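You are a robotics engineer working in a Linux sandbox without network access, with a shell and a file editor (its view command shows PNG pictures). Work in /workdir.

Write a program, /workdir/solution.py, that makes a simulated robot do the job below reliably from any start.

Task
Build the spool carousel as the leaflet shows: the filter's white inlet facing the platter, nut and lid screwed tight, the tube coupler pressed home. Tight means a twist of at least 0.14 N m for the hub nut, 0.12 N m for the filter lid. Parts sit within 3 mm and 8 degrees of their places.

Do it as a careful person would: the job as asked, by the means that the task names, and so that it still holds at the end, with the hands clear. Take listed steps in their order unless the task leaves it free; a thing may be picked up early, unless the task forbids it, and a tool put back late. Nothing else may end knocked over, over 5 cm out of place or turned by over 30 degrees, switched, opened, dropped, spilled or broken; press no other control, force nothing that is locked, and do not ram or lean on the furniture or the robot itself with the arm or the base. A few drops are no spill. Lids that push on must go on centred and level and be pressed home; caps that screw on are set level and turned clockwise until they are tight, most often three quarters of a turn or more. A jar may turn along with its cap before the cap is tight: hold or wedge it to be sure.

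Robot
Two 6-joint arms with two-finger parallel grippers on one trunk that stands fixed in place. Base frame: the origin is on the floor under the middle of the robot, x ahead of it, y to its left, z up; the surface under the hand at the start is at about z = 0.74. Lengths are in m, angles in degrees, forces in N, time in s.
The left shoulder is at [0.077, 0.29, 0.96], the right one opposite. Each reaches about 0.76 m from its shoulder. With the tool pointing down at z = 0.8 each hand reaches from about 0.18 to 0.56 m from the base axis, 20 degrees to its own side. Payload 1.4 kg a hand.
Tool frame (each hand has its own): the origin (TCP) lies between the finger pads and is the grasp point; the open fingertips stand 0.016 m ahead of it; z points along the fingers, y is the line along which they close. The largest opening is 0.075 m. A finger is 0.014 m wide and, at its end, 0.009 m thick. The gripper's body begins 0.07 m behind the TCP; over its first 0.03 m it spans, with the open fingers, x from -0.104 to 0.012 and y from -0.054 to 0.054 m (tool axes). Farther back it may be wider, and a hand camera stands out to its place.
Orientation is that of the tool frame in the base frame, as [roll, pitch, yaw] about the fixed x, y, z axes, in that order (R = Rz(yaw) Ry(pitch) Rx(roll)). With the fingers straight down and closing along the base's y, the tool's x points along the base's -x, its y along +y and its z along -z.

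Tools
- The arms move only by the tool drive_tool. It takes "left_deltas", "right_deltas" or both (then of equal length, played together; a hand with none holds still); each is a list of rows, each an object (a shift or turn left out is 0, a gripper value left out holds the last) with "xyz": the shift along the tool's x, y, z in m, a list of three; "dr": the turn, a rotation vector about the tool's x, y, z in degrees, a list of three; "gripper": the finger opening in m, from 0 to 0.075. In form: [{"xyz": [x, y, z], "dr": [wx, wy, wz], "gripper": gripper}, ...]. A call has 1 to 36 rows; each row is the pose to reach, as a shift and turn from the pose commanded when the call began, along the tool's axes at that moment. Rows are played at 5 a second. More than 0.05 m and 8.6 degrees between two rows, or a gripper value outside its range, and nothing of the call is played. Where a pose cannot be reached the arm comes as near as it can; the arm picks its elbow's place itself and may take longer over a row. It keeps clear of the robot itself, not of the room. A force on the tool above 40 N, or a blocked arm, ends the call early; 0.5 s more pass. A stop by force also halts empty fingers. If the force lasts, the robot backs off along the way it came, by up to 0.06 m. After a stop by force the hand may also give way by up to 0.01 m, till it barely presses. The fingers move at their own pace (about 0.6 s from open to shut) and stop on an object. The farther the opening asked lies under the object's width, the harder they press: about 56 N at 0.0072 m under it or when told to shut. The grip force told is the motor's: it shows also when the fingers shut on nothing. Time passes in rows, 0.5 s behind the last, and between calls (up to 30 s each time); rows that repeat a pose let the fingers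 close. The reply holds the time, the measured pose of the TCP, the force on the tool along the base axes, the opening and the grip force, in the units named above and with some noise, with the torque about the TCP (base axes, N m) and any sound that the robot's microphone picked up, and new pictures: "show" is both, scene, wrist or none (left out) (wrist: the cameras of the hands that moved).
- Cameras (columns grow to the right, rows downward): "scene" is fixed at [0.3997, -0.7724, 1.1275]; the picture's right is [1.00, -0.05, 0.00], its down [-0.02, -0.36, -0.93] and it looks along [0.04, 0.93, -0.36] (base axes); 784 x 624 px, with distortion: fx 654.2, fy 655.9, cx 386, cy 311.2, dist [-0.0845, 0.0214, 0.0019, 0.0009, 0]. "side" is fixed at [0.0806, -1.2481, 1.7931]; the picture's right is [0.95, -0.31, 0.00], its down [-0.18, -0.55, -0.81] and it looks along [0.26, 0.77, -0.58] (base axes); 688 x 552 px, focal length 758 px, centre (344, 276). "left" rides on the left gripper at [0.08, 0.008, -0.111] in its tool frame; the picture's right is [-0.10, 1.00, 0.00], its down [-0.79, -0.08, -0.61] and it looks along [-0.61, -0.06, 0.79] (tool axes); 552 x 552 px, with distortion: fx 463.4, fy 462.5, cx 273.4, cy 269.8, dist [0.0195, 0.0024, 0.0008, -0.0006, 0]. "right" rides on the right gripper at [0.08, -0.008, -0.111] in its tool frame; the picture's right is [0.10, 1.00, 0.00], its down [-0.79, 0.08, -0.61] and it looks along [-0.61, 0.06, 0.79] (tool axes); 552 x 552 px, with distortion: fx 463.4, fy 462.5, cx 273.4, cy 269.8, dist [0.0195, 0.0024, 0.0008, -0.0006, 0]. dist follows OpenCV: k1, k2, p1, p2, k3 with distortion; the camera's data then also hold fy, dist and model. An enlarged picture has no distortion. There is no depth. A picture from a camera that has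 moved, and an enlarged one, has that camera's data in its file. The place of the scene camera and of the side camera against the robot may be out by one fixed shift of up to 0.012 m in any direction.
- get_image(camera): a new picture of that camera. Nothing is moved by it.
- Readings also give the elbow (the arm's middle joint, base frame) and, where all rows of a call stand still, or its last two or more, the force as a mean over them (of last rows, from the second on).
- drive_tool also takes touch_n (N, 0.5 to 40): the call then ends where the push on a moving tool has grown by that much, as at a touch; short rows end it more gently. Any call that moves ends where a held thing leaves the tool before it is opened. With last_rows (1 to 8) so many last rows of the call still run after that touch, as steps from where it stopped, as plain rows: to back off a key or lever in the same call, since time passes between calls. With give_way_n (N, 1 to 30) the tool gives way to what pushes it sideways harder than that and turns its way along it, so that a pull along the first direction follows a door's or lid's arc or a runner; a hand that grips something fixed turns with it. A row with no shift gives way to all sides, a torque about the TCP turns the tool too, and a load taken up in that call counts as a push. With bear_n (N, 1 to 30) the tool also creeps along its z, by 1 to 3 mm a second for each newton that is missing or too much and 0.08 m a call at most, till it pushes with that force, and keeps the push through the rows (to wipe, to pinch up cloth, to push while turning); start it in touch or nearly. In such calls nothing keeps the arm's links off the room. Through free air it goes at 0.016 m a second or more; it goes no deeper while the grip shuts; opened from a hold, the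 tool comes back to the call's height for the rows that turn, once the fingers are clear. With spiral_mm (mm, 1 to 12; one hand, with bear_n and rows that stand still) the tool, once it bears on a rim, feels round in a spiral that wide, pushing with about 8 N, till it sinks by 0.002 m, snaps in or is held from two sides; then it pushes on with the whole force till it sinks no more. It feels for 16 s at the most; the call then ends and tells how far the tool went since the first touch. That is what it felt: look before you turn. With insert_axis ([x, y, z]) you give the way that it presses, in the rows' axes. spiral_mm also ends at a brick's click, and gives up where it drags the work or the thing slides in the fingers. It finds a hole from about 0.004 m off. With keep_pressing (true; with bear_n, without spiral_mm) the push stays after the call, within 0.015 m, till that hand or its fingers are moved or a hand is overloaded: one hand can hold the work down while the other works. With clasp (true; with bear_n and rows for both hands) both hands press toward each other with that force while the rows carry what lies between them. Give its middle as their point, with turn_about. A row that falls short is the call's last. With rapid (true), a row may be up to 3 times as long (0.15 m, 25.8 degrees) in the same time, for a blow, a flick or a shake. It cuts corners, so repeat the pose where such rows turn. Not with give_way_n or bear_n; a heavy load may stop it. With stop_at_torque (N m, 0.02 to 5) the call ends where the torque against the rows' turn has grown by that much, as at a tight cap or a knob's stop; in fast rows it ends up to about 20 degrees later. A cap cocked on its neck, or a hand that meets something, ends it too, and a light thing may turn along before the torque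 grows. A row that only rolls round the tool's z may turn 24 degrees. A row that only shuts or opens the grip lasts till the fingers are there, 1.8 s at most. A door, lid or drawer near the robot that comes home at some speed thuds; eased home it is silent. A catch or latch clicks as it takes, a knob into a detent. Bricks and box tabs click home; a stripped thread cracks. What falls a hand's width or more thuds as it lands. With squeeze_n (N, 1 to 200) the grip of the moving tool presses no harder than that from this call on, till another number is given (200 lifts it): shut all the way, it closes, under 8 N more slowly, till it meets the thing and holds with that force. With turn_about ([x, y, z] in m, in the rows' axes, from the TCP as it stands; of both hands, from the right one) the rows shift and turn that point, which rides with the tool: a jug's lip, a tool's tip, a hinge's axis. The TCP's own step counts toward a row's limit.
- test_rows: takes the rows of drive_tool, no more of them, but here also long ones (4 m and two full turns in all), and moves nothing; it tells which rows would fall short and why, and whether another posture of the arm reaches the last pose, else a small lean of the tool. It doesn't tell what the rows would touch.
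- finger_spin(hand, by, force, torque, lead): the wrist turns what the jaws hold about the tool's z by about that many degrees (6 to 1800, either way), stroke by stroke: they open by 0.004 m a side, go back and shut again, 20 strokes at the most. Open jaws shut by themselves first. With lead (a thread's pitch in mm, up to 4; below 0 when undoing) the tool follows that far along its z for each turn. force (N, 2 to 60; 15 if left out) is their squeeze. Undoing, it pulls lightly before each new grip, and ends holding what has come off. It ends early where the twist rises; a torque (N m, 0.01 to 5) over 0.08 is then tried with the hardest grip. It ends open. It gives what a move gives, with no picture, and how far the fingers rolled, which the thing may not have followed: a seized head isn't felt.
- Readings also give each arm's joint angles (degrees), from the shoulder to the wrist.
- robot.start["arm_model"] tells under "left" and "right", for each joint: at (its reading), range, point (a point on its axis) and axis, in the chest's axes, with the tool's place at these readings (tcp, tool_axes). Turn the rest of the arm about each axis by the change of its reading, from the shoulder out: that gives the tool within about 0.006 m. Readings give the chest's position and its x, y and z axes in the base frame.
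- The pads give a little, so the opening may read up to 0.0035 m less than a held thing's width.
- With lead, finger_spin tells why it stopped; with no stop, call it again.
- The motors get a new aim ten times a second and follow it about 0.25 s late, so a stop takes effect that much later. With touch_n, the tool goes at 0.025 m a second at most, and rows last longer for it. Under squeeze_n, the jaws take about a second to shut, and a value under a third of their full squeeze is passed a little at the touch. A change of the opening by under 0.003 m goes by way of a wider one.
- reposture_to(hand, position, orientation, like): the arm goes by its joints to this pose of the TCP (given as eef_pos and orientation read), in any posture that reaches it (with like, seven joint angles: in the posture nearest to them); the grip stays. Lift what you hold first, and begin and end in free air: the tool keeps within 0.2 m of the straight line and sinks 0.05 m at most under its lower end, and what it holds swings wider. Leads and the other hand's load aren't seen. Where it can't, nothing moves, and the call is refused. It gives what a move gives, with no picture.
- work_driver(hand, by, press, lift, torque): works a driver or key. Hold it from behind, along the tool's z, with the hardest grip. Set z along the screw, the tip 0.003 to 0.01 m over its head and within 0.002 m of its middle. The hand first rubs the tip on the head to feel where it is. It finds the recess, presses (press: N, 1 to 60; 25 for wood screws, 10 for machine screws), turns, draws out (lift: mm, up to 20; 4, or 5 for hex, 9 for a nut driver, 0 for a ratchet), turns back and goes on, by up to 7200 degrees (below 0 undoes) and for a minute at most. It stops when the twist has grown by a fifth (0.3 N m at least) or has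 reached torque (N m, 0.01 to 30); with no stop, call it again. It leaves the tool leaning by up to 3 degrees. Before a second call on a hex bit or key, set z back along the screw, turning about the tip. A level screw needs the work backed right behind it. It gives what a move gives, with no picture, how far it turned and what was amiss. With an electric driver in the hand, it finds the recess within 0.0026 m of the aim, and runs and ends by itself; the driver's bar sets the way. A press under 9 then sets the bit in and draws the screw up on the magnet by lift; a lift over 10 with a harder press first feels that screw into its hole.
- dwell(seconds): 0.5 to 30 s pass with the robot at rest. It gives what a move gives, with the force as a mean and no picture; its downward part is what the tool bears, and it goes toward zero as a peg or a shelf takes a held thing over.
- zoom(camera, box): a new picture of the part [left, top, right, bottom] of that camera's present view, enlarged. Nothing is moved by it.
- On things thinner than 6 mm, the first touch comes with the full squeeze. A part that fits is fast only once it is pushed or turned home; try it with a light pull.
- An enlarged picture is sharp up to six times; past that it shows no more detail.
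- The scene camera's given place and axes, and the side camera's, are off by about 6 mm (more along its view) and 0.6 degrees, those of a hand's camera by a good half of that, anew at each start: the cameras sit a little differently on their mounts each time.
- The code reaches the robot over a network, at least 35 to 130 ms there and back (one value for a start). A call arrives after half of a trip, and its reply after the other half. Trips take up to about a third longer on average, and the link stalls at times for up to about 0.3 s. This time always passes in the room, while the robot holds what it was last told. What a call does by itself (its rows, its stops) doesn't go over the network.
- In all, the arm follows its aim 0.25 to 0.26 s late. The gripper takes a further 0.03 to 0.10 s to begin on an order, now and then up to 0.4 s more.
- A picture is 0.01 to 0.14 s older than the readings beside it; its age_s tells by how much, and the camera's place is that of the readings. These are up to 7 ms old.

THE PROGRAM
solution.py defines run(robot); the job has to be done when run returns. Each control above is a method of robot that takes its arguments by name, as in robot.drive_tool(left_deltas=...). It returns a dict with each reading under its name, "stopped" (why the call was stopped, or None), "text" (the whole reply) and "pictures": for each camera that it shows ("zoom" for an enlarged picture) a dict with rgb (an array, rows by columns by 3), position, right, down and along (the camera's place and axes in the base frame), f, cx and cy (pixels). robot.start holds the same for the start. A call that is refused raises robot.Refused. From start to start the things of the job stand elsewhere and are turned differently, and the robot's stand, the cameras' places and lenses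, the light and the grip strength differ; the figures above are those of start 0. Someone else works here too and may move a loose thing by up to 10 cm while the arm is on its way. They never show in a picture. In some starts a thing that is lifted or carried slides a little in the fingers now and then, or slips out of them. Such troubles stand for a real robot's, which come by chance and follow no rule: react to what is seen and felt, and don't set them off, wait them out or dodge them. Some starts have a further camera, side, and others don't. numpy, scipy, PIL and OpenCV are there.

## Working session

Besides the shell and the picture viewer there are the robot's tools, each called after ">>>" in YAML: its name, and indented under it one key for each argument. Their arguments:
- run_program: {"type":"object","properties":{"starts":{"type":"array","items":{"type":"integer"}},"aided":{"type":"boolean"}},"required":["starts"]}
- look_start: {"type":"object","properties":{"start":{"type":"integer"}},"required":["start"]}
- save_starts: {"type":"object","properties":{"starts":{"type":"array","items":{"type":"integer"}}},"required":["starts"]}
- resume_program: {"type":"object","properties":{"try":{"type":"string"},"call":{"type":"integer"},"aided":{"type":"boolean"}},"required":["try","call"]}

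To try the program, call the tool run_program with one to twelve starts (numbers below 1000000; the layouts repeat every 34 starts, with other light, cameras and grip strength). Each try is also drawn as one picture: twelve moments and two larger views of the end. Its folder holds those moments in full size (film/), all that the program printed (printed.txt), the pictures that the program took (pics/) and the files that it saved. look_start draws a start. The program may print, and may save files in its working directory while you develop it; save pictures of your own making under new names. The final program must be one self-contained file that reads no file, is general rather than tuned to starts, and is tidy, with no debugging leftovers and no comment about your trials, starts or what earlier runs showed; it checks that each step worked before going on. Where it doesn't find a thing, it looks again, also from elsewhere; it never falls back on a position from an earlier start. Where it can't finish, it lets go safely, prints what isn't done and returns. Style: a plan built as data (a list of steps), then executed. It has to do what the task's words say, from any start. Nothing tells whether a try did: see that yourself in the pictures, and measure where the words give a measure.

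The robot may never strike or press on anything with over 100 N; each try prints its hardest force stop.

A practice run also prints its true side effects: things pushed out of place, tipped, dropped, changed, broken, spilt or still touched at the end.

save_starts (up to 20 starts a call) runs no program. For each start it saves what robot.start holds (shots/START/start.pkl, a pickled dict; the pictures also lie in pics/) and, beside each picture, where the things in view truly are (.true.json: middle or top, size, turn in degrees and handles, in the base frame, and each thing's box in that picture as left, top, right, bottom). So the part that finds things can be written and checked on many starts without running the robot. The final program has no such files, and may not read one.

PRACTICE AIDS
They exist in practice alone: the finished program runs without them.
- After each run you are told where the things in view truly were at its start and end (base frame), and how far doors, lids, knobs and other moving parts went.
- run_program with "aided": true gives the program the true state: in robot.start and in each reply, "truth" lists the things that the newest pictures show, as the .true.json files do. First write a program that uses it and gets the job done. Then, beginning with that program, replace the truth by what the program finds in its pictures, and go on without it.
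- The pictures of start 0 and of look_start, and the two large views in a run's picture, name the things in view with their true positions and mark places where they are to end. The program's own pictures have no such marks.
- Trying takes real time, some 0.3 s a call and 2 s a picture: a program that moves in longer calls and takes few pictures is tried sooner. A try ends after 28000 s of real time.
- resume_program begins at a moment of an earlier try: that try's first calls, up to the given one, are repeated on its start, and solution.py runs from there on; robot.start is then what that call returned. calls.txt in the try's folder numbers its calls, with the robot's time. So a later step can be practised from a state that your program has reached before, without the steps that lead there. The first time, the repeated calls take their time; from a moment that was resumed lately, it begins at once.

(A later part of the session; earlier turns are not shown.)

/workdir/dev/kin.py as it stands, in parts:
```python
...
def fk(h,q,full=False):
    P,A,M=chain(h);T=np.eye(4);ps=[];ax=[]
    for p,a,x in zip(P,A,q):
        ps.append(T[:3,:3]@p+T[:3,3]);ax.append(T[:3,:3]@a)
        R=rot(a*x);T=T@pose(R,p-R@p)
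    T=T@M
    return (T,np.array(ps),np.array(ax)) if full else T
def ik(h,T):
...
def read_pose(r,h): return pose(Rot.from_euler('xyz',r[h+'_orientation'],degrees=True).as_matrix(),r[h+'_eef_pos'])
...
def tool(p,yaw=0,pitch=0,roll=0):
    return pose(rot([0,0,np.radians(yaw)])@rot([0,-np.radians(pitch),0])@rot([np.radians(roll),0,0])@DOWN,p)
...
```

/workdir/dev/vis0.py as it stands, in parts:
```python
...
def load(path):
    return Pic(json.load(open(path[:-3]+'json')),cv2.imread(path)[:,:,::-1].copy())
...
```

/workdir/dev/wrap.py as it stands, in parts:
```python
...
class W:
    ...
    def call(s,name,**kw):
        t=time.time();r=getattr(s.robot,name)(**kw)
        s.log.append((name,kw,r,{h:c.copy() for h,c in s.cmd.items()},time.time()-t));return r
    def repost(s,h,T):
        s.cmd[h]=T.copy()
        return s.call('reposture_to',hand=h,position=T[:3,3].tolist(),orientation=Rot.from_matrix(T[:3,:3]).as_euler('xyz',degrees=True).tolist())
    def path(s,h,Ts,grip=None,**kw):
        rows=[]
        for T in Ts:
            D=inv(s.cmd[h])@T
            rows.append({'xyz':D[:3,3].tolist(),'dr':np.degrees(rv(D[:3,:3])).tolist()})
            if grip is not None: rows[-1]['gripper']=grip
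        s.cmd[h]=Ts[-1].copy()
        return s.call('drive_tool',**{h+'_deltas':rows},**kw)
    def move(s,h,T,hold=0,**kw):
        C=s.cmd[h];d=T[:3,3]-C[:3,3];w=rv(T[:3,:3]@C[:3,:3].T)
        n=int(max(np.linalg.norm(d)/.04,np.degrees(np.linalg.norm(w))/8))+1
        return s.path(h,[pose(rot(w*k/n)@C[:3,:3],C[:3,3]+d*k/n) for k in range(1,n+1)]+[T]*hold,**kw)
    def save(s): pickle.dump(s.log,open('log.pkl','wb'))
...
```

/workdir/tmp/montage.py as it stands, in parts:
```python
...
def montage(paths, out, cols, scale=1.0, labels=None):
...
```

>>> run_program:
  starts: [10]

```text
start 10: the program ran to its end; ended at 326 s after 244 calls; force stops 0; side effects: none; picture: runs/006_start10/film.png
truly, at the start (base frame, m): carousel base middle [0.315, 0.081, 0.773], turned -90.0 degrees; ball cage middle [0.297, 0.373, 0.749], turned 137.0 degrees; steel ball middle [0.564, 0.096, 0.749], turned -91.0 degrees; steel ball middle [0.207, 0.123, 0.749], turned 139.0 degrees; steel ball middle [0.317, -0.084, 0.749], turned -128.0 degrees; steel ball middle [0.533, -0.12, 0.749], turned 139.0 degrees; steel ball middle [0.365, -0.254, 0.749], turned 76.0 degrees; steel ball middle [0.37, 0.219, 0.749], turned 126.0 degrees; spool platter middle [0.462, 0.341, 0.753], turned -90.0 degrees; ball bearing middle [0.516, 0.205, 0.759], turned -90.0 degrees; hub adapter middle [0.317, -0.166, 0.751], turned -6.0 degrees; brass washer middle [0.516, 0.15, 0.757], turned -90.0 degrees; filter post middle [0.516, 0.09, 0.786], turned -90.0 degrees; filter housing middle [0.234, -0.168, 0.759], turned -175.0 degrees; felt wiper middle [0.379, -0.202, 0.749], turned 112.0 degrees; hub nut middle [0.242, -0.102, 0.746], turned -27.0 degrees
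truly, at the end (base frame, m): carousel base middle [0.315, 0.081, 0.773], turned -90.0 degrees; ball cage middle [0.297, 0.373, 0.749], turned 137.0 degrees; steel ball middle [0.564, 0.096, 0.749], turned -91.0 degrees; steel ball middle [0.207, 0.123, 0.749], turned 139.0 degrees; steel ball middle [0.317, -0.084, 0.749], turned -128.0 degrees; steel ball middle [0.533, -0.12, 0.749], turned 139.0 degrees; steel ball middle [0.365, -0.254, 0.749], turned 76.0 degrees; steel ball middle [0.37, 0.219, 0.749], turned 126.0 degrees; spool platter middle [0.462, 0.341, 0.753], turned -90.0 degrees; ball bearing middle [0.516, 0.205, 0.759], turned -90.0 degrees; hub adapter middle [0.317, -0.166, 0.751], turned -6.0 degrees; brass washer middle [0.516, 0.15, 0.757], turned -90.0 degrees; filter post middle [0.516, 0.09, 0.786], turned -89.0 degrees; filter housing middle [0.234, -0.168, 0.759], turned -175.0 degrees; felt wiper middle [0.379, -0.202, 0.749], turned 112.0 degrees; hub nut middle [0.242, -0.102, 0.746], turned -27.0 degrees
02]
up -2.00 29.5 [-2.22 -2.25 -2.51 -2.27 -2.23 -2.32] [-1.1, 1.2, -0.6] [-0.04, -0.03, -0.06]
up -1.90 31.5 [-2.21 -2.24 -2.46 -2.24 -2.23 -2.31] [-1.7, 0.9, 0.6] [-0.03, -0.05, -0.03]
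up -1.80 33.6 [-2.15 -2.25 -2.5  -2.27 -2.22 -2.25] [-1.4, 0.6, -0.7] [-0.03, -0.03, -0.07]
up -1.70 35.7 [-2.06 -2.24 -2.49 -2.27 -2.2  -2.16] [-1.9, 0.8, -0.1] [-0.03, -0.01, -0.05]
dn -1.90 37.8 [-2.08 -2.26 -2.49 -2.25 -2.2  -2.18] [-1.9, 1.5, -1.7] [-0.04, -0.03, -0.01]
dn -2.10 39.8 [-2.06 -2.15 -2.21 -2.18 -2.19 -2.16] [-3.5, 2.3, -1.0] [-0.03, 0.0, -0.01]
dn -2.30 41.9 [-2.2  -2.24 -2.3  -2.19 -2.3  -2.2 ] [-1.9, -0.3, -1.0] [-0.01, -0.01, 0.05]
dn -2.50 43.9 [-2.34 -2.31 -2.35 -2.46 -2.28 -2.25] [1.2, -1.8, 0.8] [0.03, 0.04, 0.03]
dn -2.70 46.0 [-2.36 -2.32 -2.34 -2.44 -2.28 -2.27] [1.4, -0.5, 1.0] [0.01, 0.01, 0.03]
dn -2.90 48.0 [-2.74 -2.25 -2.4  -2.49 -2.74 -2.93] [2.7, -1.8, 0.8] [0.04, 0.02, 0.06]
dn -3.10 50.1 [-2.78 -2.25 -2.4  -2.48 -2.64 -2.97] [1.6, -2.3, -1.0] [0.02, -0.01, 0.05]
dn -3.30 52.1 [-3.09 -2.67 -2.68 -2.66 -2.92 -2.98] [2.6, -1.7, 0.0] [0.03, 0.03, 0.04]
dn -3.50 54.2 [-3.11 -2.68 -2.69 -2.66 -2.93 -3.  ] [2.4, -1.4, -0.2] [0.01, 0.02, 0.03]
dn -3.70 56.2 [-3.54 -3.01 -3.05 -2.98 -3.26 -3.72] [1.8, -0.4, -1.0] [0.04, 0.02, 0.03]
dn -3.90 58.3 [-3.73 -3.1  -3.17 -3.23 -3.45 -3.71] [3.9, -0.9, 0.1] [0.06, 0.06, 0.06]
dn -4.10 60.3 [-3.74 -3.12 -3.2  -3.23 -3.45 -3.72] [3.4, -1.3, 0.6] [0.05, 0.05, 0.01]
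big 2.00 61.3 [1.79 1.15 1.39 1.62 1.7  1.7 ] [-5.0, 3.9, -2.1] [-0.09, -0.05, -0.06]
wait 2.00 62.2 [1.81 1.55 1.87 2.   1.65 1.73] [-2.9, 1.8, -1.5] [-0.07, -0.01, -0.03]
wait 2.00 63.0 [1.84 1.52 1.83 1.89 1.67 1.76] [-3.1, 1.9, 0.2] [-0.04, -0.01, -0.05]
wait 2.00 63.8 [1.84 1.52 1.83 1.89 1.67 1.76] [-3.0, 2.5, 0.0] [-0.04, -0.02, -0.04]
wait 2.00 64.7 [1.86 1.53 1.84 1.9  1.67 1.77] [-2.3, 2.3, 0.3] [-0.03, -0.05, -0.02]
wait 2.00 65.5 [1.85 1.54 1.88 1.92 1.67 1.77] [-3.0, 2.5, -0.9] [-0.07, -0.02, -0.04]
big -2.00 66.4 [-1.35 -1.21 -1.56 -1.7  -1.28 -1.26] [4.5, -1.0, -0.5] [0.09, 0.06, 0.07]
wait -2.00 67.2 [-1.34 -1.21 -1.58 -1.71 -1.18 -1.25] [3.5, -1.6, -0.3] [0.04, 0.07, 0.02]
wait -2.00 68.1 [-1.35 -1.23 -1.61 -1.72 -1.18 -1.26] [3.7, -2.4, 0.2] [0.06, 0.04, 0.02]
wait -2.00 68.9 [-1.35 -1.23 -1.61 -1.72 -1.18 -1.26] [3.3, -2.0, 0.1] [0.03, 0.02, 0.03]
wait -2.00 69.8 [-1.35 -1.23 -1.61 -1.72 -1.18 -1.26] [3.4, -0.7, 0.0] [0.04, 0.05, 0.04]
wait -2.00 70.6 [-1.36 -1.26 -1.64 -1.72 -1.18 -1.27] [3.5, -1.5, 0.7] [0.01, 0.05, 0.04]
```

```bash
cd /workdir; head -13 runs/006_start10/printed.txt; cd dev; python3 - <<'E'
import pickle,cv2,sys
from wrap import *
sys.path.insert(0,'../tmp');from montage import montage
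log=pickle.load(open('../runs/006_start10/log.pkl','rb'))
print(sum(l[4] for l in log))
Z=[(l[1]['tag'],l[2]['pictures']['zoom']['rgb'][:,:,::-1].copy()) for l in log if l[0]=='zoom']
print([(t,z.shape) for t,z in Z][::5])
A=[(t,z) for t,z in Z if t!='finger']
montage([z for t,z in A[:20]],'../tmp/a.png',5,.62,[t for t,z in A[:20]])
montage([z for t,z in A[20:]],'../tmp/b.png',5,.62,[t for t,z in A[20:]])
montage([z for t,z in Z if t=='finger'][::2],'../tmp/c.png',3,.9)
# stiffness from force readings
log=pickle.load(open('../runs/005_start0/log.pkl','rb'))
X=[];Y=[]
for l in log[2:]:
    h='left' if 'left_deltas' in l[1] else 'right'
    if l[0]!='drive_tool': continue
    T=read_pose(l[2],h);q=ik(h,T);_,ps,ax=fk(h,q,True);J=np.r_[np.cross(ax,T[:3,3]-ps).T,ax.T]
    Y.append(J.T@np.r_[l[2][h+'_wrist_force'],l[2][h+'_torque']]);X.append(q-ik(h,l[3][h]))
X=np.array(X);Y=np.array(Y)
for j in range(6):
    k=np.polyfit(X[:,j],Y[:,j],1);print(j,k,np.std(Y[:,j]-np.polyval(k,X[:,j])),np.std(Y[:,j]))
E
```

```text
pre -3.00 9.0 [-3.01 -2.27 -2.82 -2.39 -2.63 -2.7 ] [3.9, -1.6, 0.3] [0.05, 0.02, 0.04]
up -2.90 11.0 [-3.01 -2.29 -2.85 -2.39 -2.63 -2.69] [3.4, -1.2, 0.0] [0.05, 0.05, 0.03]
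up -2.80 13.1 [-3.01 -2.29 -2.85 -2.39 -2.63 -2.69] [1.9, 0.3, -0.6] [0.03, 0.04, 0.06]
up -2.70 15.1 [-2.95 -2.29 -2.85 -2.39 -2.64 -2.73] [2.3, -0.7, -0.1] [0.01, -0.01, 0.02]
up -2.60 17.2 [-2.74 -2.26 -2.8  -2.38 -2.51 -2.63] [-0.1, -0.4, -1.6] [-0.01, -0.02, -0.01]
up -2.50 19.2 [-2.73 -2.24 -2.76 -2.35 -2.51 -2.62] [0.0, -0.3, -0.4] [-0.02, -0.02, -0.02]
up -2.40 21.3 [-2.71 -2.32 -2.86 -2.47 -2.5  -2.6 ] [-0.4, 0.3, -0.8] [0.03, 0.0, 0.0]
up -2.30 23.3 [-2.7  -2.3  -2.82 -2.44 -2.5  -2.59] [-0.5, -0.3, -0.4] [0.03, 0.0, -0.03]
up -2.20 25.4 [-2.58 -2.28 -2.76 -2.41 -2.47 -2.47] [0.2, 0.5, -0.5] [0.01, -0.02, -0.03]
up -2.10 27.4 [-2.22 -2.27 -2.72 -2.37 -2.24 -2.32] [-2.3, 1.0, -1.6] [-0.04, -0.06, -0.02]
up -2.00 29.5 [-2.22 -2.25 -2.51 -2.27 -2.23 -2.32] [-1.1, 1.2, -0.6] [-0.04, -0.03, -0.06]
up -1.90 31.5 [-2.21 -2.24 -2.46 -2.24 -2.23 -2.31] [-1.7, 0.9, 0.6] [-0.03, -0.05, -0.03]
up -1.80 33.6 [-2.15 -2.25 -2.5  -2.27 -2.22 -2.25] [-1.4, 0.6, -0.7] [-0.03, -0.03, -0.07]
333.4680600166321
[('finger', (552, 552, 3)), ('cage', (552, 552, 3)), ('platter', (552, 552, 3)), ('washer', (552, 552, 3)), ('ball', (552, 552, 3)), ('axle', (552, 552, 3)), ('finger', (552, 552, 3)), ('adapter', (552, 552, 3)), ('felt', (552, 552, 3)), ('nut', (552, 552, 3)), ('coupler', (552, 552, 3))]
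0 [24.2   0.05] 0.2427707994050262 0.2577282740654736
1 [-31.28   0.22] 0.474659045680579 0.6377466035717377
2 [80.76  0.04] 0.9267934867553028 1.4333939740426938
3 [-75.4    0.16] 0.8908518093639933 1.0897500084383156
4 [ 5.26 -0.03] 0.11267067337575973 0.11463583328650657
5 [2.35 0.01] 0.08756013534469467 0.08863191577827265
```

View /workdir/tmp/a.png

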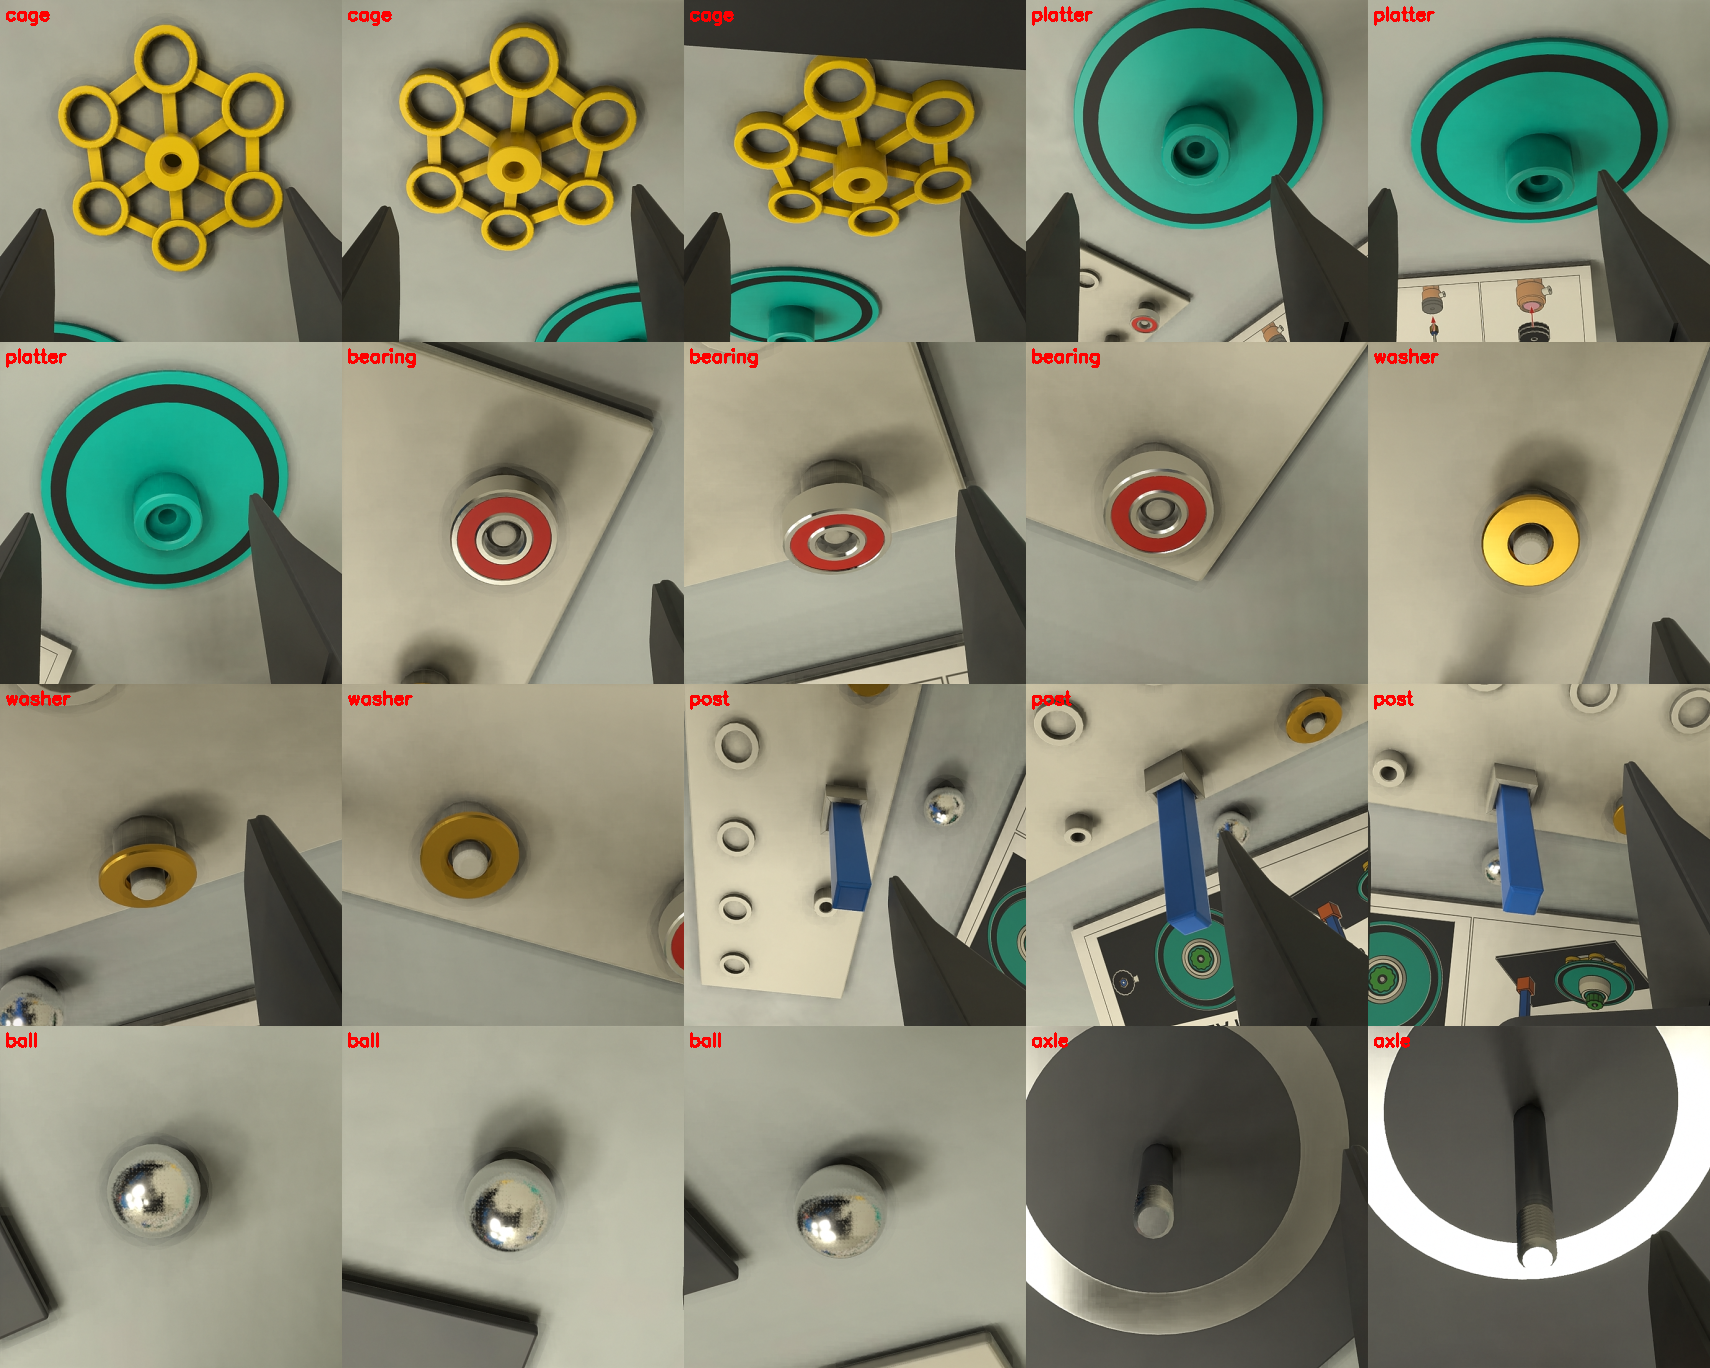

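View /workdir/tmp/b.png

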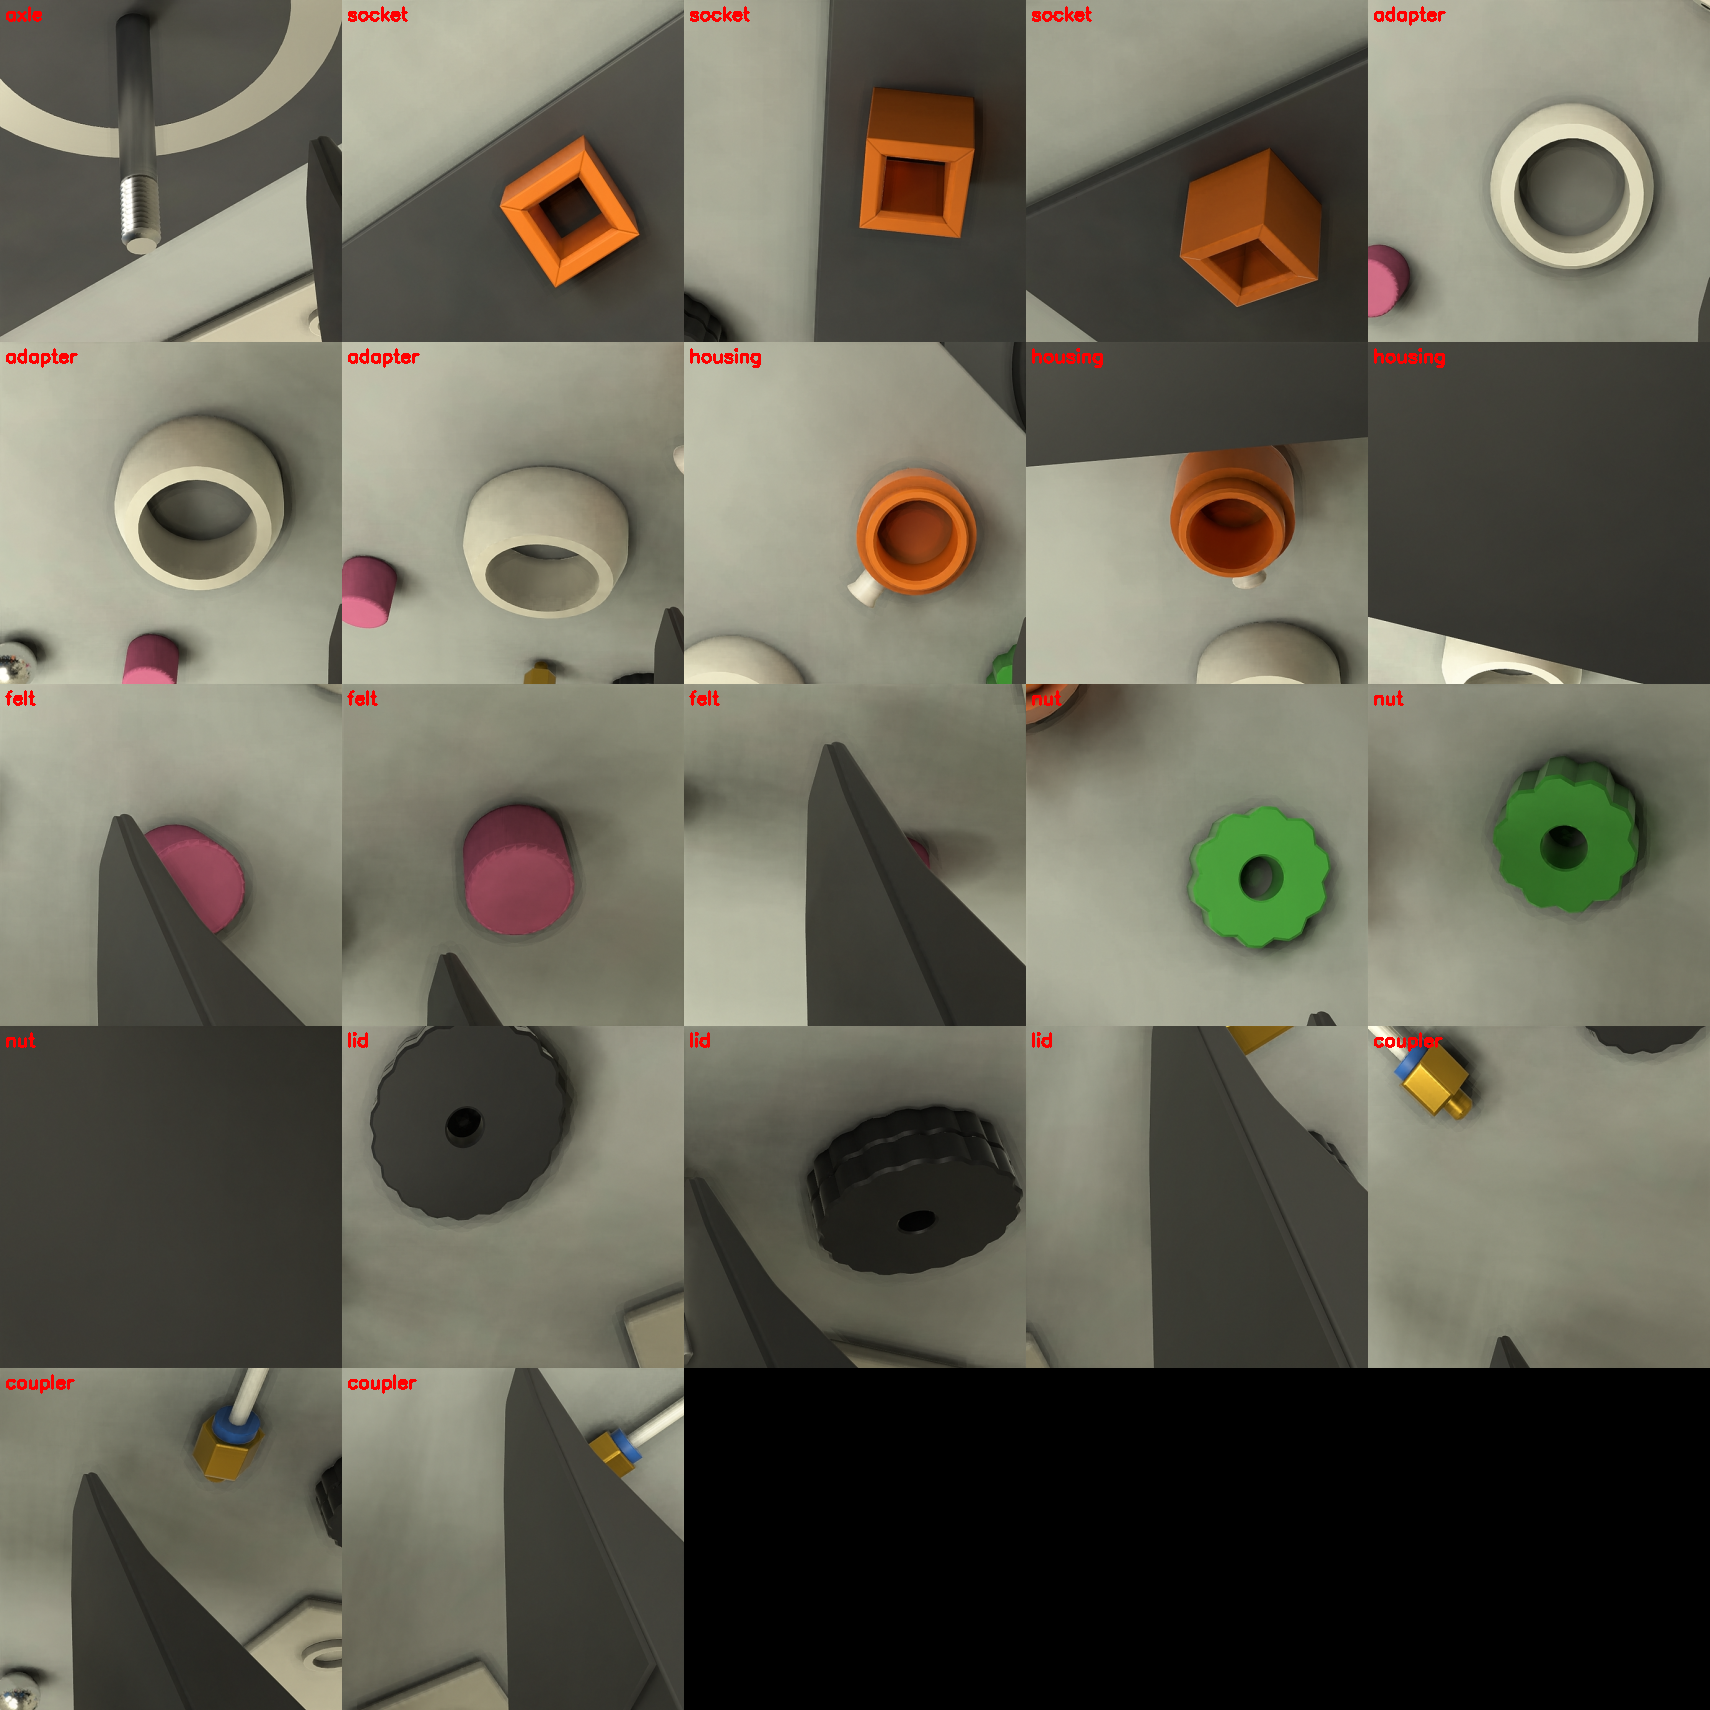

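View /workdir/tmp/c.png

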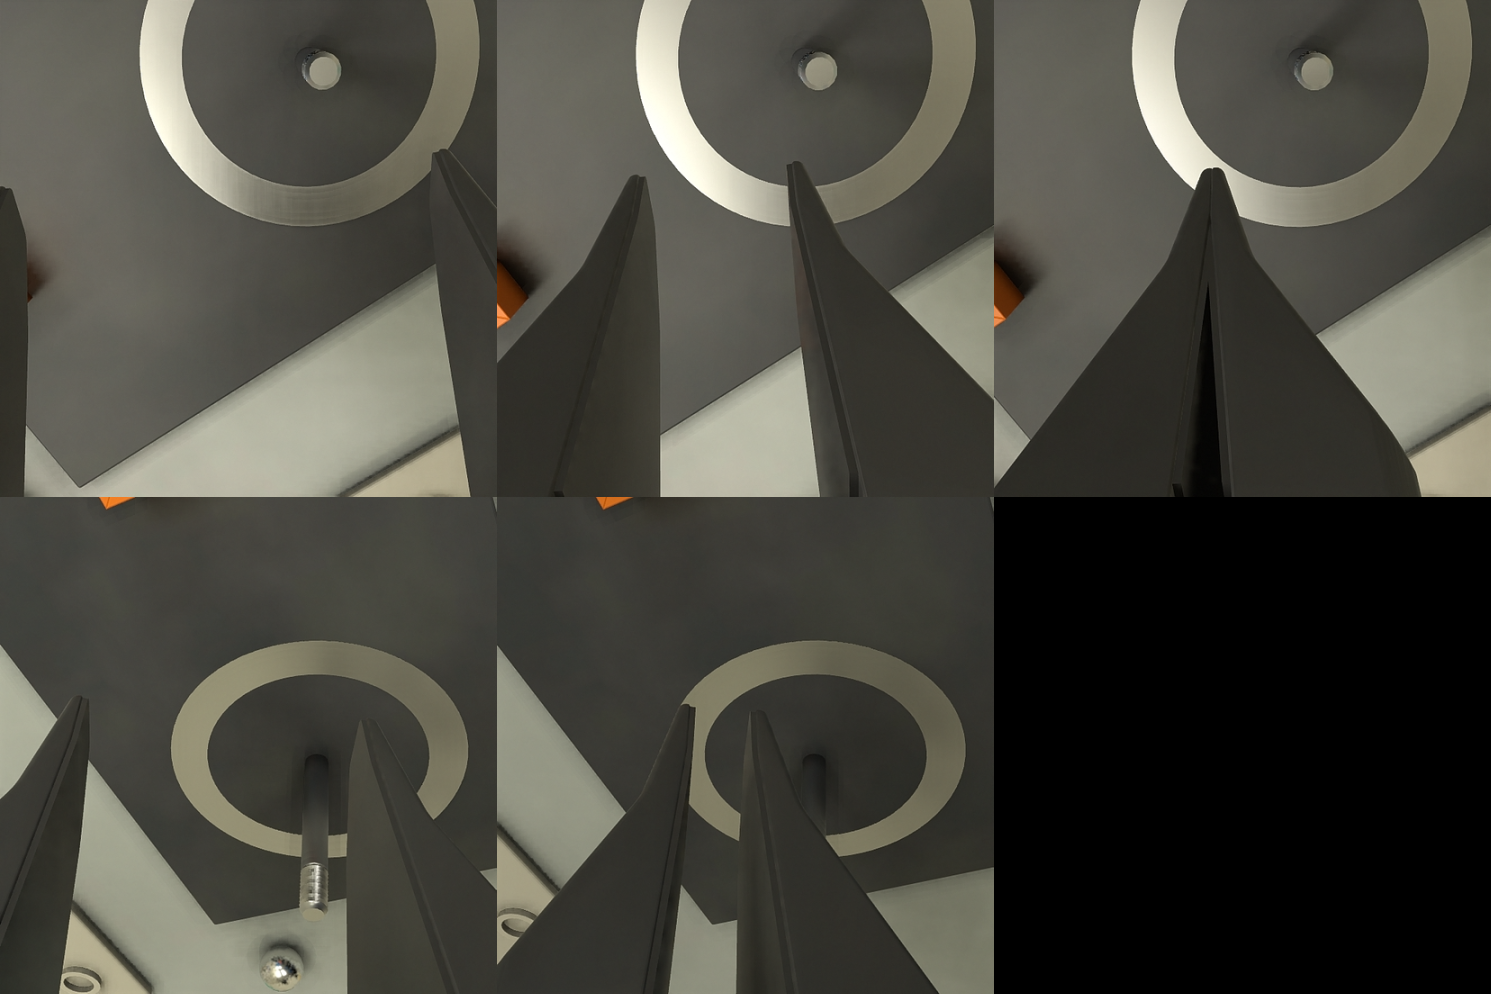

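```bash
cd /workdir
cat > solution.py <<'E'
import sys
sys.path.insert(0,'/workdir/dev')
from wrap import *
def run(robot):
    w=W(robot)
    h='left';T0=tool([.36,.16,.88],-20,10);w.repost(h,T0);q0=ik(h,T0)
    def at(d): T=T0.copy();T[:3,3]+=np.array(d)*1e-3;return T
    def show(tag,r):
        T=read_pose(r,h);C=w.cmd[h]
        print(tag,'p',(T[:3,3]-T0[:3,3])*1e3,'dq',np.degrees(ik(h,T)-ik(h,C)),'F',r[h+'_wrist_force'],r[h+'_torque'])
    for x in (0,0,0,.25,.5,.75,1,1.25,1.5,1.75,2,2.5,3):
        r=w.path(h,[at([x,0,20])]*2+[at([x,0,10]),at([x,0,5])]+[at([x,0,0])]*4);show('rep %.2f'%x,r)
    w.move(h,at([-15,0,0]),hold=2)
    for x in np.arange(-5,4.1,.5):
        r=w.move(h,at([x,0,0]),hold=2);show('ramp %.2f'%x,r)
    for k in range(4):
        r=w.repost(h,at([0,0,0]));r=w.call('dwell',seconds=.5);show('repost',r)
        w.move(h,at([10*np.cos(k*2),10*np.sin(k*2),10]))
    print(r['text'])
    w.save()
E
```

```text
(no output)
```

>>> run_program:
  starts: [10]

```text
start 10: the program ran to its end; ended at 67 s after 46 calls; force stops 0; side effects: none; picture: runs/007_start10/film.png
truly, at the start (base frame, m): carousel base middle [0.315, 0.081, 0.773], turned -90.0 degrees; ball cage middle [0.297, 0.373, 0.749], turned 137.0 degrees; steel ball middle [0.564, 0.096, 0.749], turned -91.0 degrees; steel ball middle [0.207, 0.123, 0.749], turned 139.0 degrees; steel ball middle [0.317, -0.084, 0.749], turned -128.0 degrees; steel ball middle [0.533, -0.12, 0.749], turned 139.0 degrees; steel ball middle [0.365, -0.254, 0.749], turned 76.0 degrees; steel ball middle [0.37, 0.219, 0.749], turned 126.0 degrees; spool platter middle [0.462, 0.341, 0.753], turned -90.0 degrees; ball bearing middle [0.516, 0.205, 0.759], turned -90.0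 degrees; hub adapter middle [0.317, -0.166, 0.751], turned -6.0 degrees; brass washer middle [0.516, 0.15, 0.757], turned -90.0 degrees; filter post middle [0.516, 0.09, 0.786], turned -90.0 degrees; filter housing middle [0.234, -0.168, 0.759], turned -175.0 degrees; felt wiper middle [0.379, -0.202, 0.749], turned 112.0 degrees; hub nut middle [0.242, -0.102, 0.746], turned -27.0 degrees
truly, at the end (base frame, m): carousel base middle [0.315, 0.081, 0.773], turned -90.0 degrees; ball cage middle [0.297, 0.373, 0.749], turned 137.0 degrees; steel ball middle [0.564, 0.096, 0.749], turned -91.0 degrees; steel ball middle [0.207, 0.123, 0.749], turned 139.0 degrees; steel ball middle [0.317, -0.084, 0.749], turned -128.0 degrees; steel ball middle [0.533, -0.12, 0.749], turned 139.0 degrees; steel ball middle [0.365, -0.254, 0.749], turned 76.0 degrees; steel ball middle [0.37, 0.219, 0.749], turned 126.0 degrees; spool platter middle [0.462, 0.341, 0.753], turned -90.0 degrees; ball bearing middle [0.516, 0.205, 0.759], turned -90.0 degrees; hub adapter middle [0.317, -0.166, 0.751], turned -6.0 degrees; brass washer middle [0.516, 0.15, 0.757], turned -90.0 degrees; filter post middle [0.516, 0.09, 0.786], turned -90.0 degrees; filter housing middle [0.234, -0.168, 0.759], turned -175.0 degrees; felt wiper middle [0.379, -0.202, 0.749], turned 112.0 degrees; hub nut middle [0.242, -0.102, 0.746], turned -27.0 degrees
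[ 0.2  -0.53  0.52 -0.12 -0.26  0.2 ] F [-3.3, 1.4, -0.8] [-0.03, -0.02, 0.03]
ramp -1.00 p [-3.3 -1.6  1.2] dq [ 0.22 -0.58  0.47 -0.12 -0.34  0.21] F [-4.5, 1.4, -1.6] [-0.02, -0.08, 0.08]
ramp -0.50 p [-3.2 -1.6  1.3] dq [ 0.24 -0.66  0.56 -0.12 -0.32  0.33] F [-3.3, 0.2, -0.6] [-0.04, -0.04, 0.02]
ramp 0.00 p [-2.1 -1.   1. ] dq [ 0.16 -0.57  0.51 -0.16 -0.25  0.16] F [-4.3, 0.6, 0.4] [-0.06, -0.01, 0.01]
ramp 0.50 p [-0.6 -1.5  0.7] dq [ 0.17 -0.32  0.26 -0.16 -0.25  0.16] F [-3.2, 1.6, -0.4] [-0.03, -0.02, 0.02]
ramp 1.00 p [ 0.2 -1.9  0.4] dq [ 0.2  -0.21  0.18 -0.19 -0.23  0.29] F [-3.8, 1.1, -1.0] [-0.02, -0.05, 0.05]
ramp 1.50 p [ 0.2 -1.9  0.4] dq [ 0.24 -0.3   0.3  -0.22 -0.22  0.33] F [-2.4, 1.5, 0.5] [-0.02, -0.03, 0.03]
ramp 2.00 p [ 0.6 -0.9  0.3] dq [ 0.1  -0.49  0.57 -0.41 -0.26  0.09] F [-3.8, 0.7, -0.7] [-0.04, -0.02, 0.01]
ramp 2.50 p [ 1.3 -1.3  1. ] dq [ 0.14 -0.38  0.26 -0.11 -0.26  0.14] F [-4.0, -0.1, 0.0] [-0.01, -0.02, -0.01]
ramp 3.00 p [ 1.4 -1.2  1. ] dq [ 0.15 -0.46  0.37 -0.13 -0.26  0.15] F [-3.1, 1.8, -0.2] [-0.01, -0.01, 0.01]
ramp 3.50 p [ 2.4 -0.6  0.7] dq [ 0.03 -0.4   0.36 -0.19 -0.28  0.03] F [-4.0, 0.9, -0.6] [-0.03, -0.06, 0.02]
ramp 4.00 p [ 3.1 -0.7  1.3] dq [ 0.03 -0.4   0.22 -0.04 -0.28  0.03] F [-4.4, 1.8, -0.7] [-0.03, -0.05, 0.04]
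repost p [ 2.6 -1.7  1.4] dq [-0.06  0.33 -0.77  0.22 -0.31 -0.16] F [1.9, -0.3, 0.7] [-0.02, 0.0, 0.01]
repost p [-0.4 -0.2 -1.2] dq [-0.06  0.63 -0.54  0.58 -0.3  -0.24] F [3.0, -1.1, -0.4] [0.01, 0.07, -0.03]
repost p [-1.  2.  3.] dq [-0.33 -0.51 -0.05  0.64 -0.26 -0.33] F [-1.0, 1.1, 0.3] [0.02, 0.06, -0.03]
repost p [-2.2 -1.1  3.2] dq [ 0.17 -0.49 -0.13  0.69 -0.28  0.17] F [-2.6, 0.7, 0.1] [0.03, 0.02, 0.01]
t: 66.0
left_eef_pos: [0.3578, 0.1589, 0.8832]
left_orientation: [-179.7, 9.9, 160.0]
left_wrist_force: [-2.6, 0.7, 0.1]
left_mean force: [-1.97, 0.0, 0.68]
left_torque: [0.03, 0.02, 0.01]
left_grip_width: 0.0752
left_gripper_force: 0.1
left_joint angles: [25.0, 16.4, 0.0, 107.3, 46.4, 90.6, 4.9]
left_elbow: [0.1465, 0.2594, 1.2136]
right_eef_pos: [0.2692, -0.0503, 0.9624]
right_orientation: [-179.9, 0.5, -179.7]
right_wrist_force: [-0.8, 0.7, -0.1]
right_mean force: [-0.16, -0.03, -0.09]
right_torque: [-0.01, -0.01, 0.02]
right_grip_width: 0.0749
right_gripper_force: 0.0
right_joint angles: [44.8, 18.2, 0.0, 87.3, 74.2, 90.4, 44.6]
right_elbow: [0.1323, -0.2285, 1.2098]
chest position: [0.0, 0.0, 0.9599]
chest axes: [[1.0, 0.0, 0.0], [0.0, 1.0, 0.0], [0.0, 0.0, 1.0]]
```

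```bash
cd /workdir; head -36 runs/007_start10/printed.txt | sed 's/  */ /g'
```

```text
rep 0.00 p [-1.1 -0.4 3.4] dq [-0.12 -0.46 -0.21 0.63 -0.47 0.18] F [0.4, 0.2, 1.3] [0.01, 0.07, 0.06]
rep 0.00 p [ 0.8 -1.4 5. ] dq [-0.07 -0.57 -0.45 0.49 -0.43 0.12] F [-0.4, 0.4, 1.3] [0.0, 0.07, 0.02]
rep 0.00 p [-0.6 -0.4 4. ] dq [-0.14 -0.59 -0.19 0.54 -0.47 0.06] F [-0.3, -1.0, 1.1] [-0.03, 0.04, 0.0]
rep 0.25 p [ 1.1 -1.5 5.6] dq [-0.06 -0.6 -0.56 0.62 -0.43 0.13] F [0.1, 0.2, 1.8] [0.0, 0.06, 0.01]
rep 0.50 p [ 0.3 -0.4 4.9] dq [-0.16 -0.66 -0.31 0.63 -0.47 0.03] F [0.1, 0.2, 2.4] [-0.04, 0.05, 0.03]
rep 0.75 p [ 1.1 -1.5 5.5] dq [-0.03 -0.6 -0.54 0.7 -0.45 0.07] F [-0.5, -0.8, 1.9] [-0.01, 0.05, -0.01]
rep 1.00 p [ 1. -1.6 4.4] dq [ 0.01 -0.49 -0.42 0.57 -0.45 0.1 ] F [-0.5, -0.1, 1.7] [0.02, 0.07, 0.0]
rep 1.25 p [ 3.7 -2.9 5.2] dq [ 0.04 -0.15 -1.06 0.67 -0.43 0.13] F [0.6, -0.1, 1.7] [0.0, 0.04, 0.0]
rep 1.50 p [ 1.9 -1.4 3.5] dq [-0.01 -0.18 -0.6 0.65 -0.36 0.18] F [1.4, -0.3, 0.9] [-0.01, 0.04, 0.04]
rep 1.75 p [ 2.1 -1.9 4.2] dq [ 0.07 -0.29 -0.63 0.69 -0.33 0.26] F [0.6, 0.3, 1.6] [-0.02, 0.06, 0.03]
rep 2.00 p [ 3.6 -2.2 4.4] dq [-0.01 -0.22 -0.76 0.55 -0.43 0.18] F [-0.1, 0.5, 0.6] [-0.03, 0.02, -0.04]
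rep 2.50 p [ 1.9 -0.9 4.2] dq [-0.02 -0.46 -0.4 0.73 -0.36 0.18] F [0.3, -0.6, 1.6] [-0.03, 0.04, 0.07]
rep 3.00 p [ 2.6 -0.5 4.8] dq [-0.08 -0.67 -0.26 0.61 -0.39 -0.08] F [-0.1, -0.5, 2.2] [-0.04, 0.06, 0.02]
ramp -5.00 p [-7.9 -0.9 1.1] dq [ 0.16 -0.66 0.59 -0.07 -0.36 0.15] F [-4.0, 1.9, -0.5] [-0.04, 0.0, 0.03]
ramp -4.50 p [-7.9 -0.9 1.1] dq [ 0.19 -0.75 0.71 -0.09 -0.36 0.19] F [-3.7, 0.9, 0.2] [-0.02, -0.03, 0.06]
ramp -4.00 p [-6.2 -1.4 0.1] dq [ 0.18 -0.41 0.51 -0.24 -0.36 0.18] F [-3.0, 1.5, 0.0] [-0.04, -0.02, 0.01]
ramp -3.50 p [-6.2 -1.3 -0.1] dq [ 0.2 -0.41 0.56 -0.19 -0.36 0.19] F [-3.3, 1.0, -1.2] [-0.03, -0.04, 0.0]
ramp -3.00 p [-6.1 -1.3 -0.1] dq [ 0.22 -0.48 0.66 -0.21 -0.36 0.22] F [-2.9, 1.0, -1.4] [-0.03, 0.01, 0.01]
ramp -2.50 p [-5.5 -1.4 -0.5] dq [ 0.23 -0.42 0.68 -0.29 -0.36 0.23] F [-3.3, 0.9, -0.7] [-0.03, 0.0, 0.06]
ramp -2.00 p [-5.1 -0.8 -0.5] dq [ 0.2 -0.49 0.76 -0.3 -0.26 0.19] F [-2.9, 1.0, -0.5] [-0.01, -0.01, 0.04]
ramp -1.50 p [-4. -1.1 0.7] dq [ 0.2 -0.53 0.52 -0.12 -0.26 0.2 ] F [-3.3, 1.4, -0.8] [-0.03, -0.02, 0.03]
ramp -1.00 p [-3.3 -1.6 1.2] dq [ 0.22 -0.58 0.47 -0.12 -0.34 0.21] F [-4.5, 1.4, -1.6] [-0.02, -0.08, 0.08]
ramp -0.50 p [-3.2 -1.6 1.3] dq [ 0.24 -0.66 0.56 -0.12 -0.32 0.33] F [-3.3, 0.2, -0.6] [-0.04, -0.04, 0.02]
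ramp 0.00 p [-2.1 -1. 1. ] dq [ 0.16 -0.57 0.51 -0.16 -0.25 0.16] F [-4.3, 0.6, 0.4] [-0.06, -0.01, 0.01]
ramp 0.50 p [-0.6 -1.5 0.7] dq [ 0.17 -0.32 0.26 -0.16 -0.25 0.16] F [-3.2, 1.6, -0.4] [-0.03, -0.02, 0.02]
ramp 1.00 p [ 0.2 -1.9 0.4] dq [ 0.2 -0.21 0.18 -0.19 -0.23 0.29] F [-3.8, 1.1, -1.0] [-0.02, -0.05, 0.05]
ramp 1.50 p [ 0.2 -1.9 0.4] dq [ 0.24 -0.3 0.3 -0.22 -0.22 0.33] F [-2.4, 1.5, 0.5] [-0.02, -0.03, 0.03]
ramp 2.00 p [ 0.6 -0.9 0.3] dq [ 0.1 -0.49 0.57 -0.41 -0.26 0.09] F [-3.8, 0.7, -0.7] [-0.04, -0.02, 0.01]
ramp 2.50 p [ 1.3 -1.3 1. ] dq [ 0.14 -0.38 0.26 -0.11 -0.26 0.14] F [-4.0, -0.1, 0.0] [-0.01, -0.02, -0.01]
ramp 3.00 p [ 1.4 -1.2 1. ] dq [ 0.15 -0.46 0.37 -0.13 -0.26 0.15] F [-3.1, 1.8, -0.2] [-0.01, -0.01, 0.01]
ramp 3.50 p [ 2.4 -0.6 0.7] dq [ 0.03 -0.4 0.36 -0.19 -0.28 0.03] F [-4.0, 0.9, -0.6] [-0.03, -0.06, 0.02]
ramp 4.00 p [ 3.1 -0.7 1.3] dq [ 0.03 -0.4 0.22 -0.04 -0.28 0.03] F [-4.4, 1.8, -0.7] [-0.03, -0.05, 0.04]
repost p [ 2.6 -1.7 1.4] dq [-0.06 0.33 -0.77 0.22 -0.31 -0.16] F [1.9, -0.3, 0.7] [-0.02, 0.0, 0.01]
repost p [-0.4 -0.2 -1.2] dq [-0.06 0.63 -0.54 0.58 -0.3 -0.24] F [3.0, -1.1, -0.4] [0.01, 0.07, -0.03]
repost p [-1. 2. 3.] dq [-0.33 -0.51 -0.05 0.64 -0.26 -0.33] F [-1.0, 1.1, 0.3] [0.02, 0.06, -0.03]
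repost p [-2.2 -1.1 3.2] dq [ 0.17 -0.49 -0.13 0.69 -0.28 0.17] F [-2.6, 0.7, 0.1] [0.03, 0.02, 0.01]
```

```bash
cd /workdir; cat > solution.py <<'E'
import sys
sys.path.insert(0,'/workdir/dev')
from wrap import *
def run(robot):
    w=W(robot);rng=np.random.default_rng(0)
    h='left';T0=tool([.36,.16,.88],-20,10);w.repost(h,T0);q0=ik(h,T0)
    def at(d): T=T0.copy();T[:3,3]+=np.array(d)*1e-3;return T
    def show(tag,r,G=T0):
        T=read_pose(r,h);C=w.cmd[h]
        print(tag,'p',(T[:3,3]-G[:3,3])*1e3,'dq',np.degrees(ik(h,T)-ik(h,C)),'e',np.degrees(ik(h,T)-ik(h,G)),'F',r.get(h+'_mean force'))
    D=np.radians([.2,.6,.6,.55,.35,.25])
    r=w.path(h,[fk(h,q0+D*k) for k in (2,2,-1.6,-1.6,1.2,1.2,-1,-1,.5,-.5,0,0)]);show('dither',r)
    q=ik(h,read_pose(r,h));C=fk(h,q)
    for k in range(5): r=w.path(h,[C]*5);show('same',r)
    for k in range(8):
        C2=C.copy();C2[2,3]+=(2e-5,3e-4)[k>3]*(-1)**k;r=w.path(h,[C2]*5);show('tiny',r)
    for k in range(5):
        G=at(rng.normal(size=3)*8);qg=ik(h,G)
        for i in range(4):
            q=ik(h,read_pose(r,h));e=qg-q
            qc=qg+D*np.clip(e/np.radians(.15),-1,1)
            r=w.path(h,[fk(h,qc)]*2+[fk(h,qg)]);show('servo%d'%i,r,G)
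    w.save()
E
```

```text
(no output)
```

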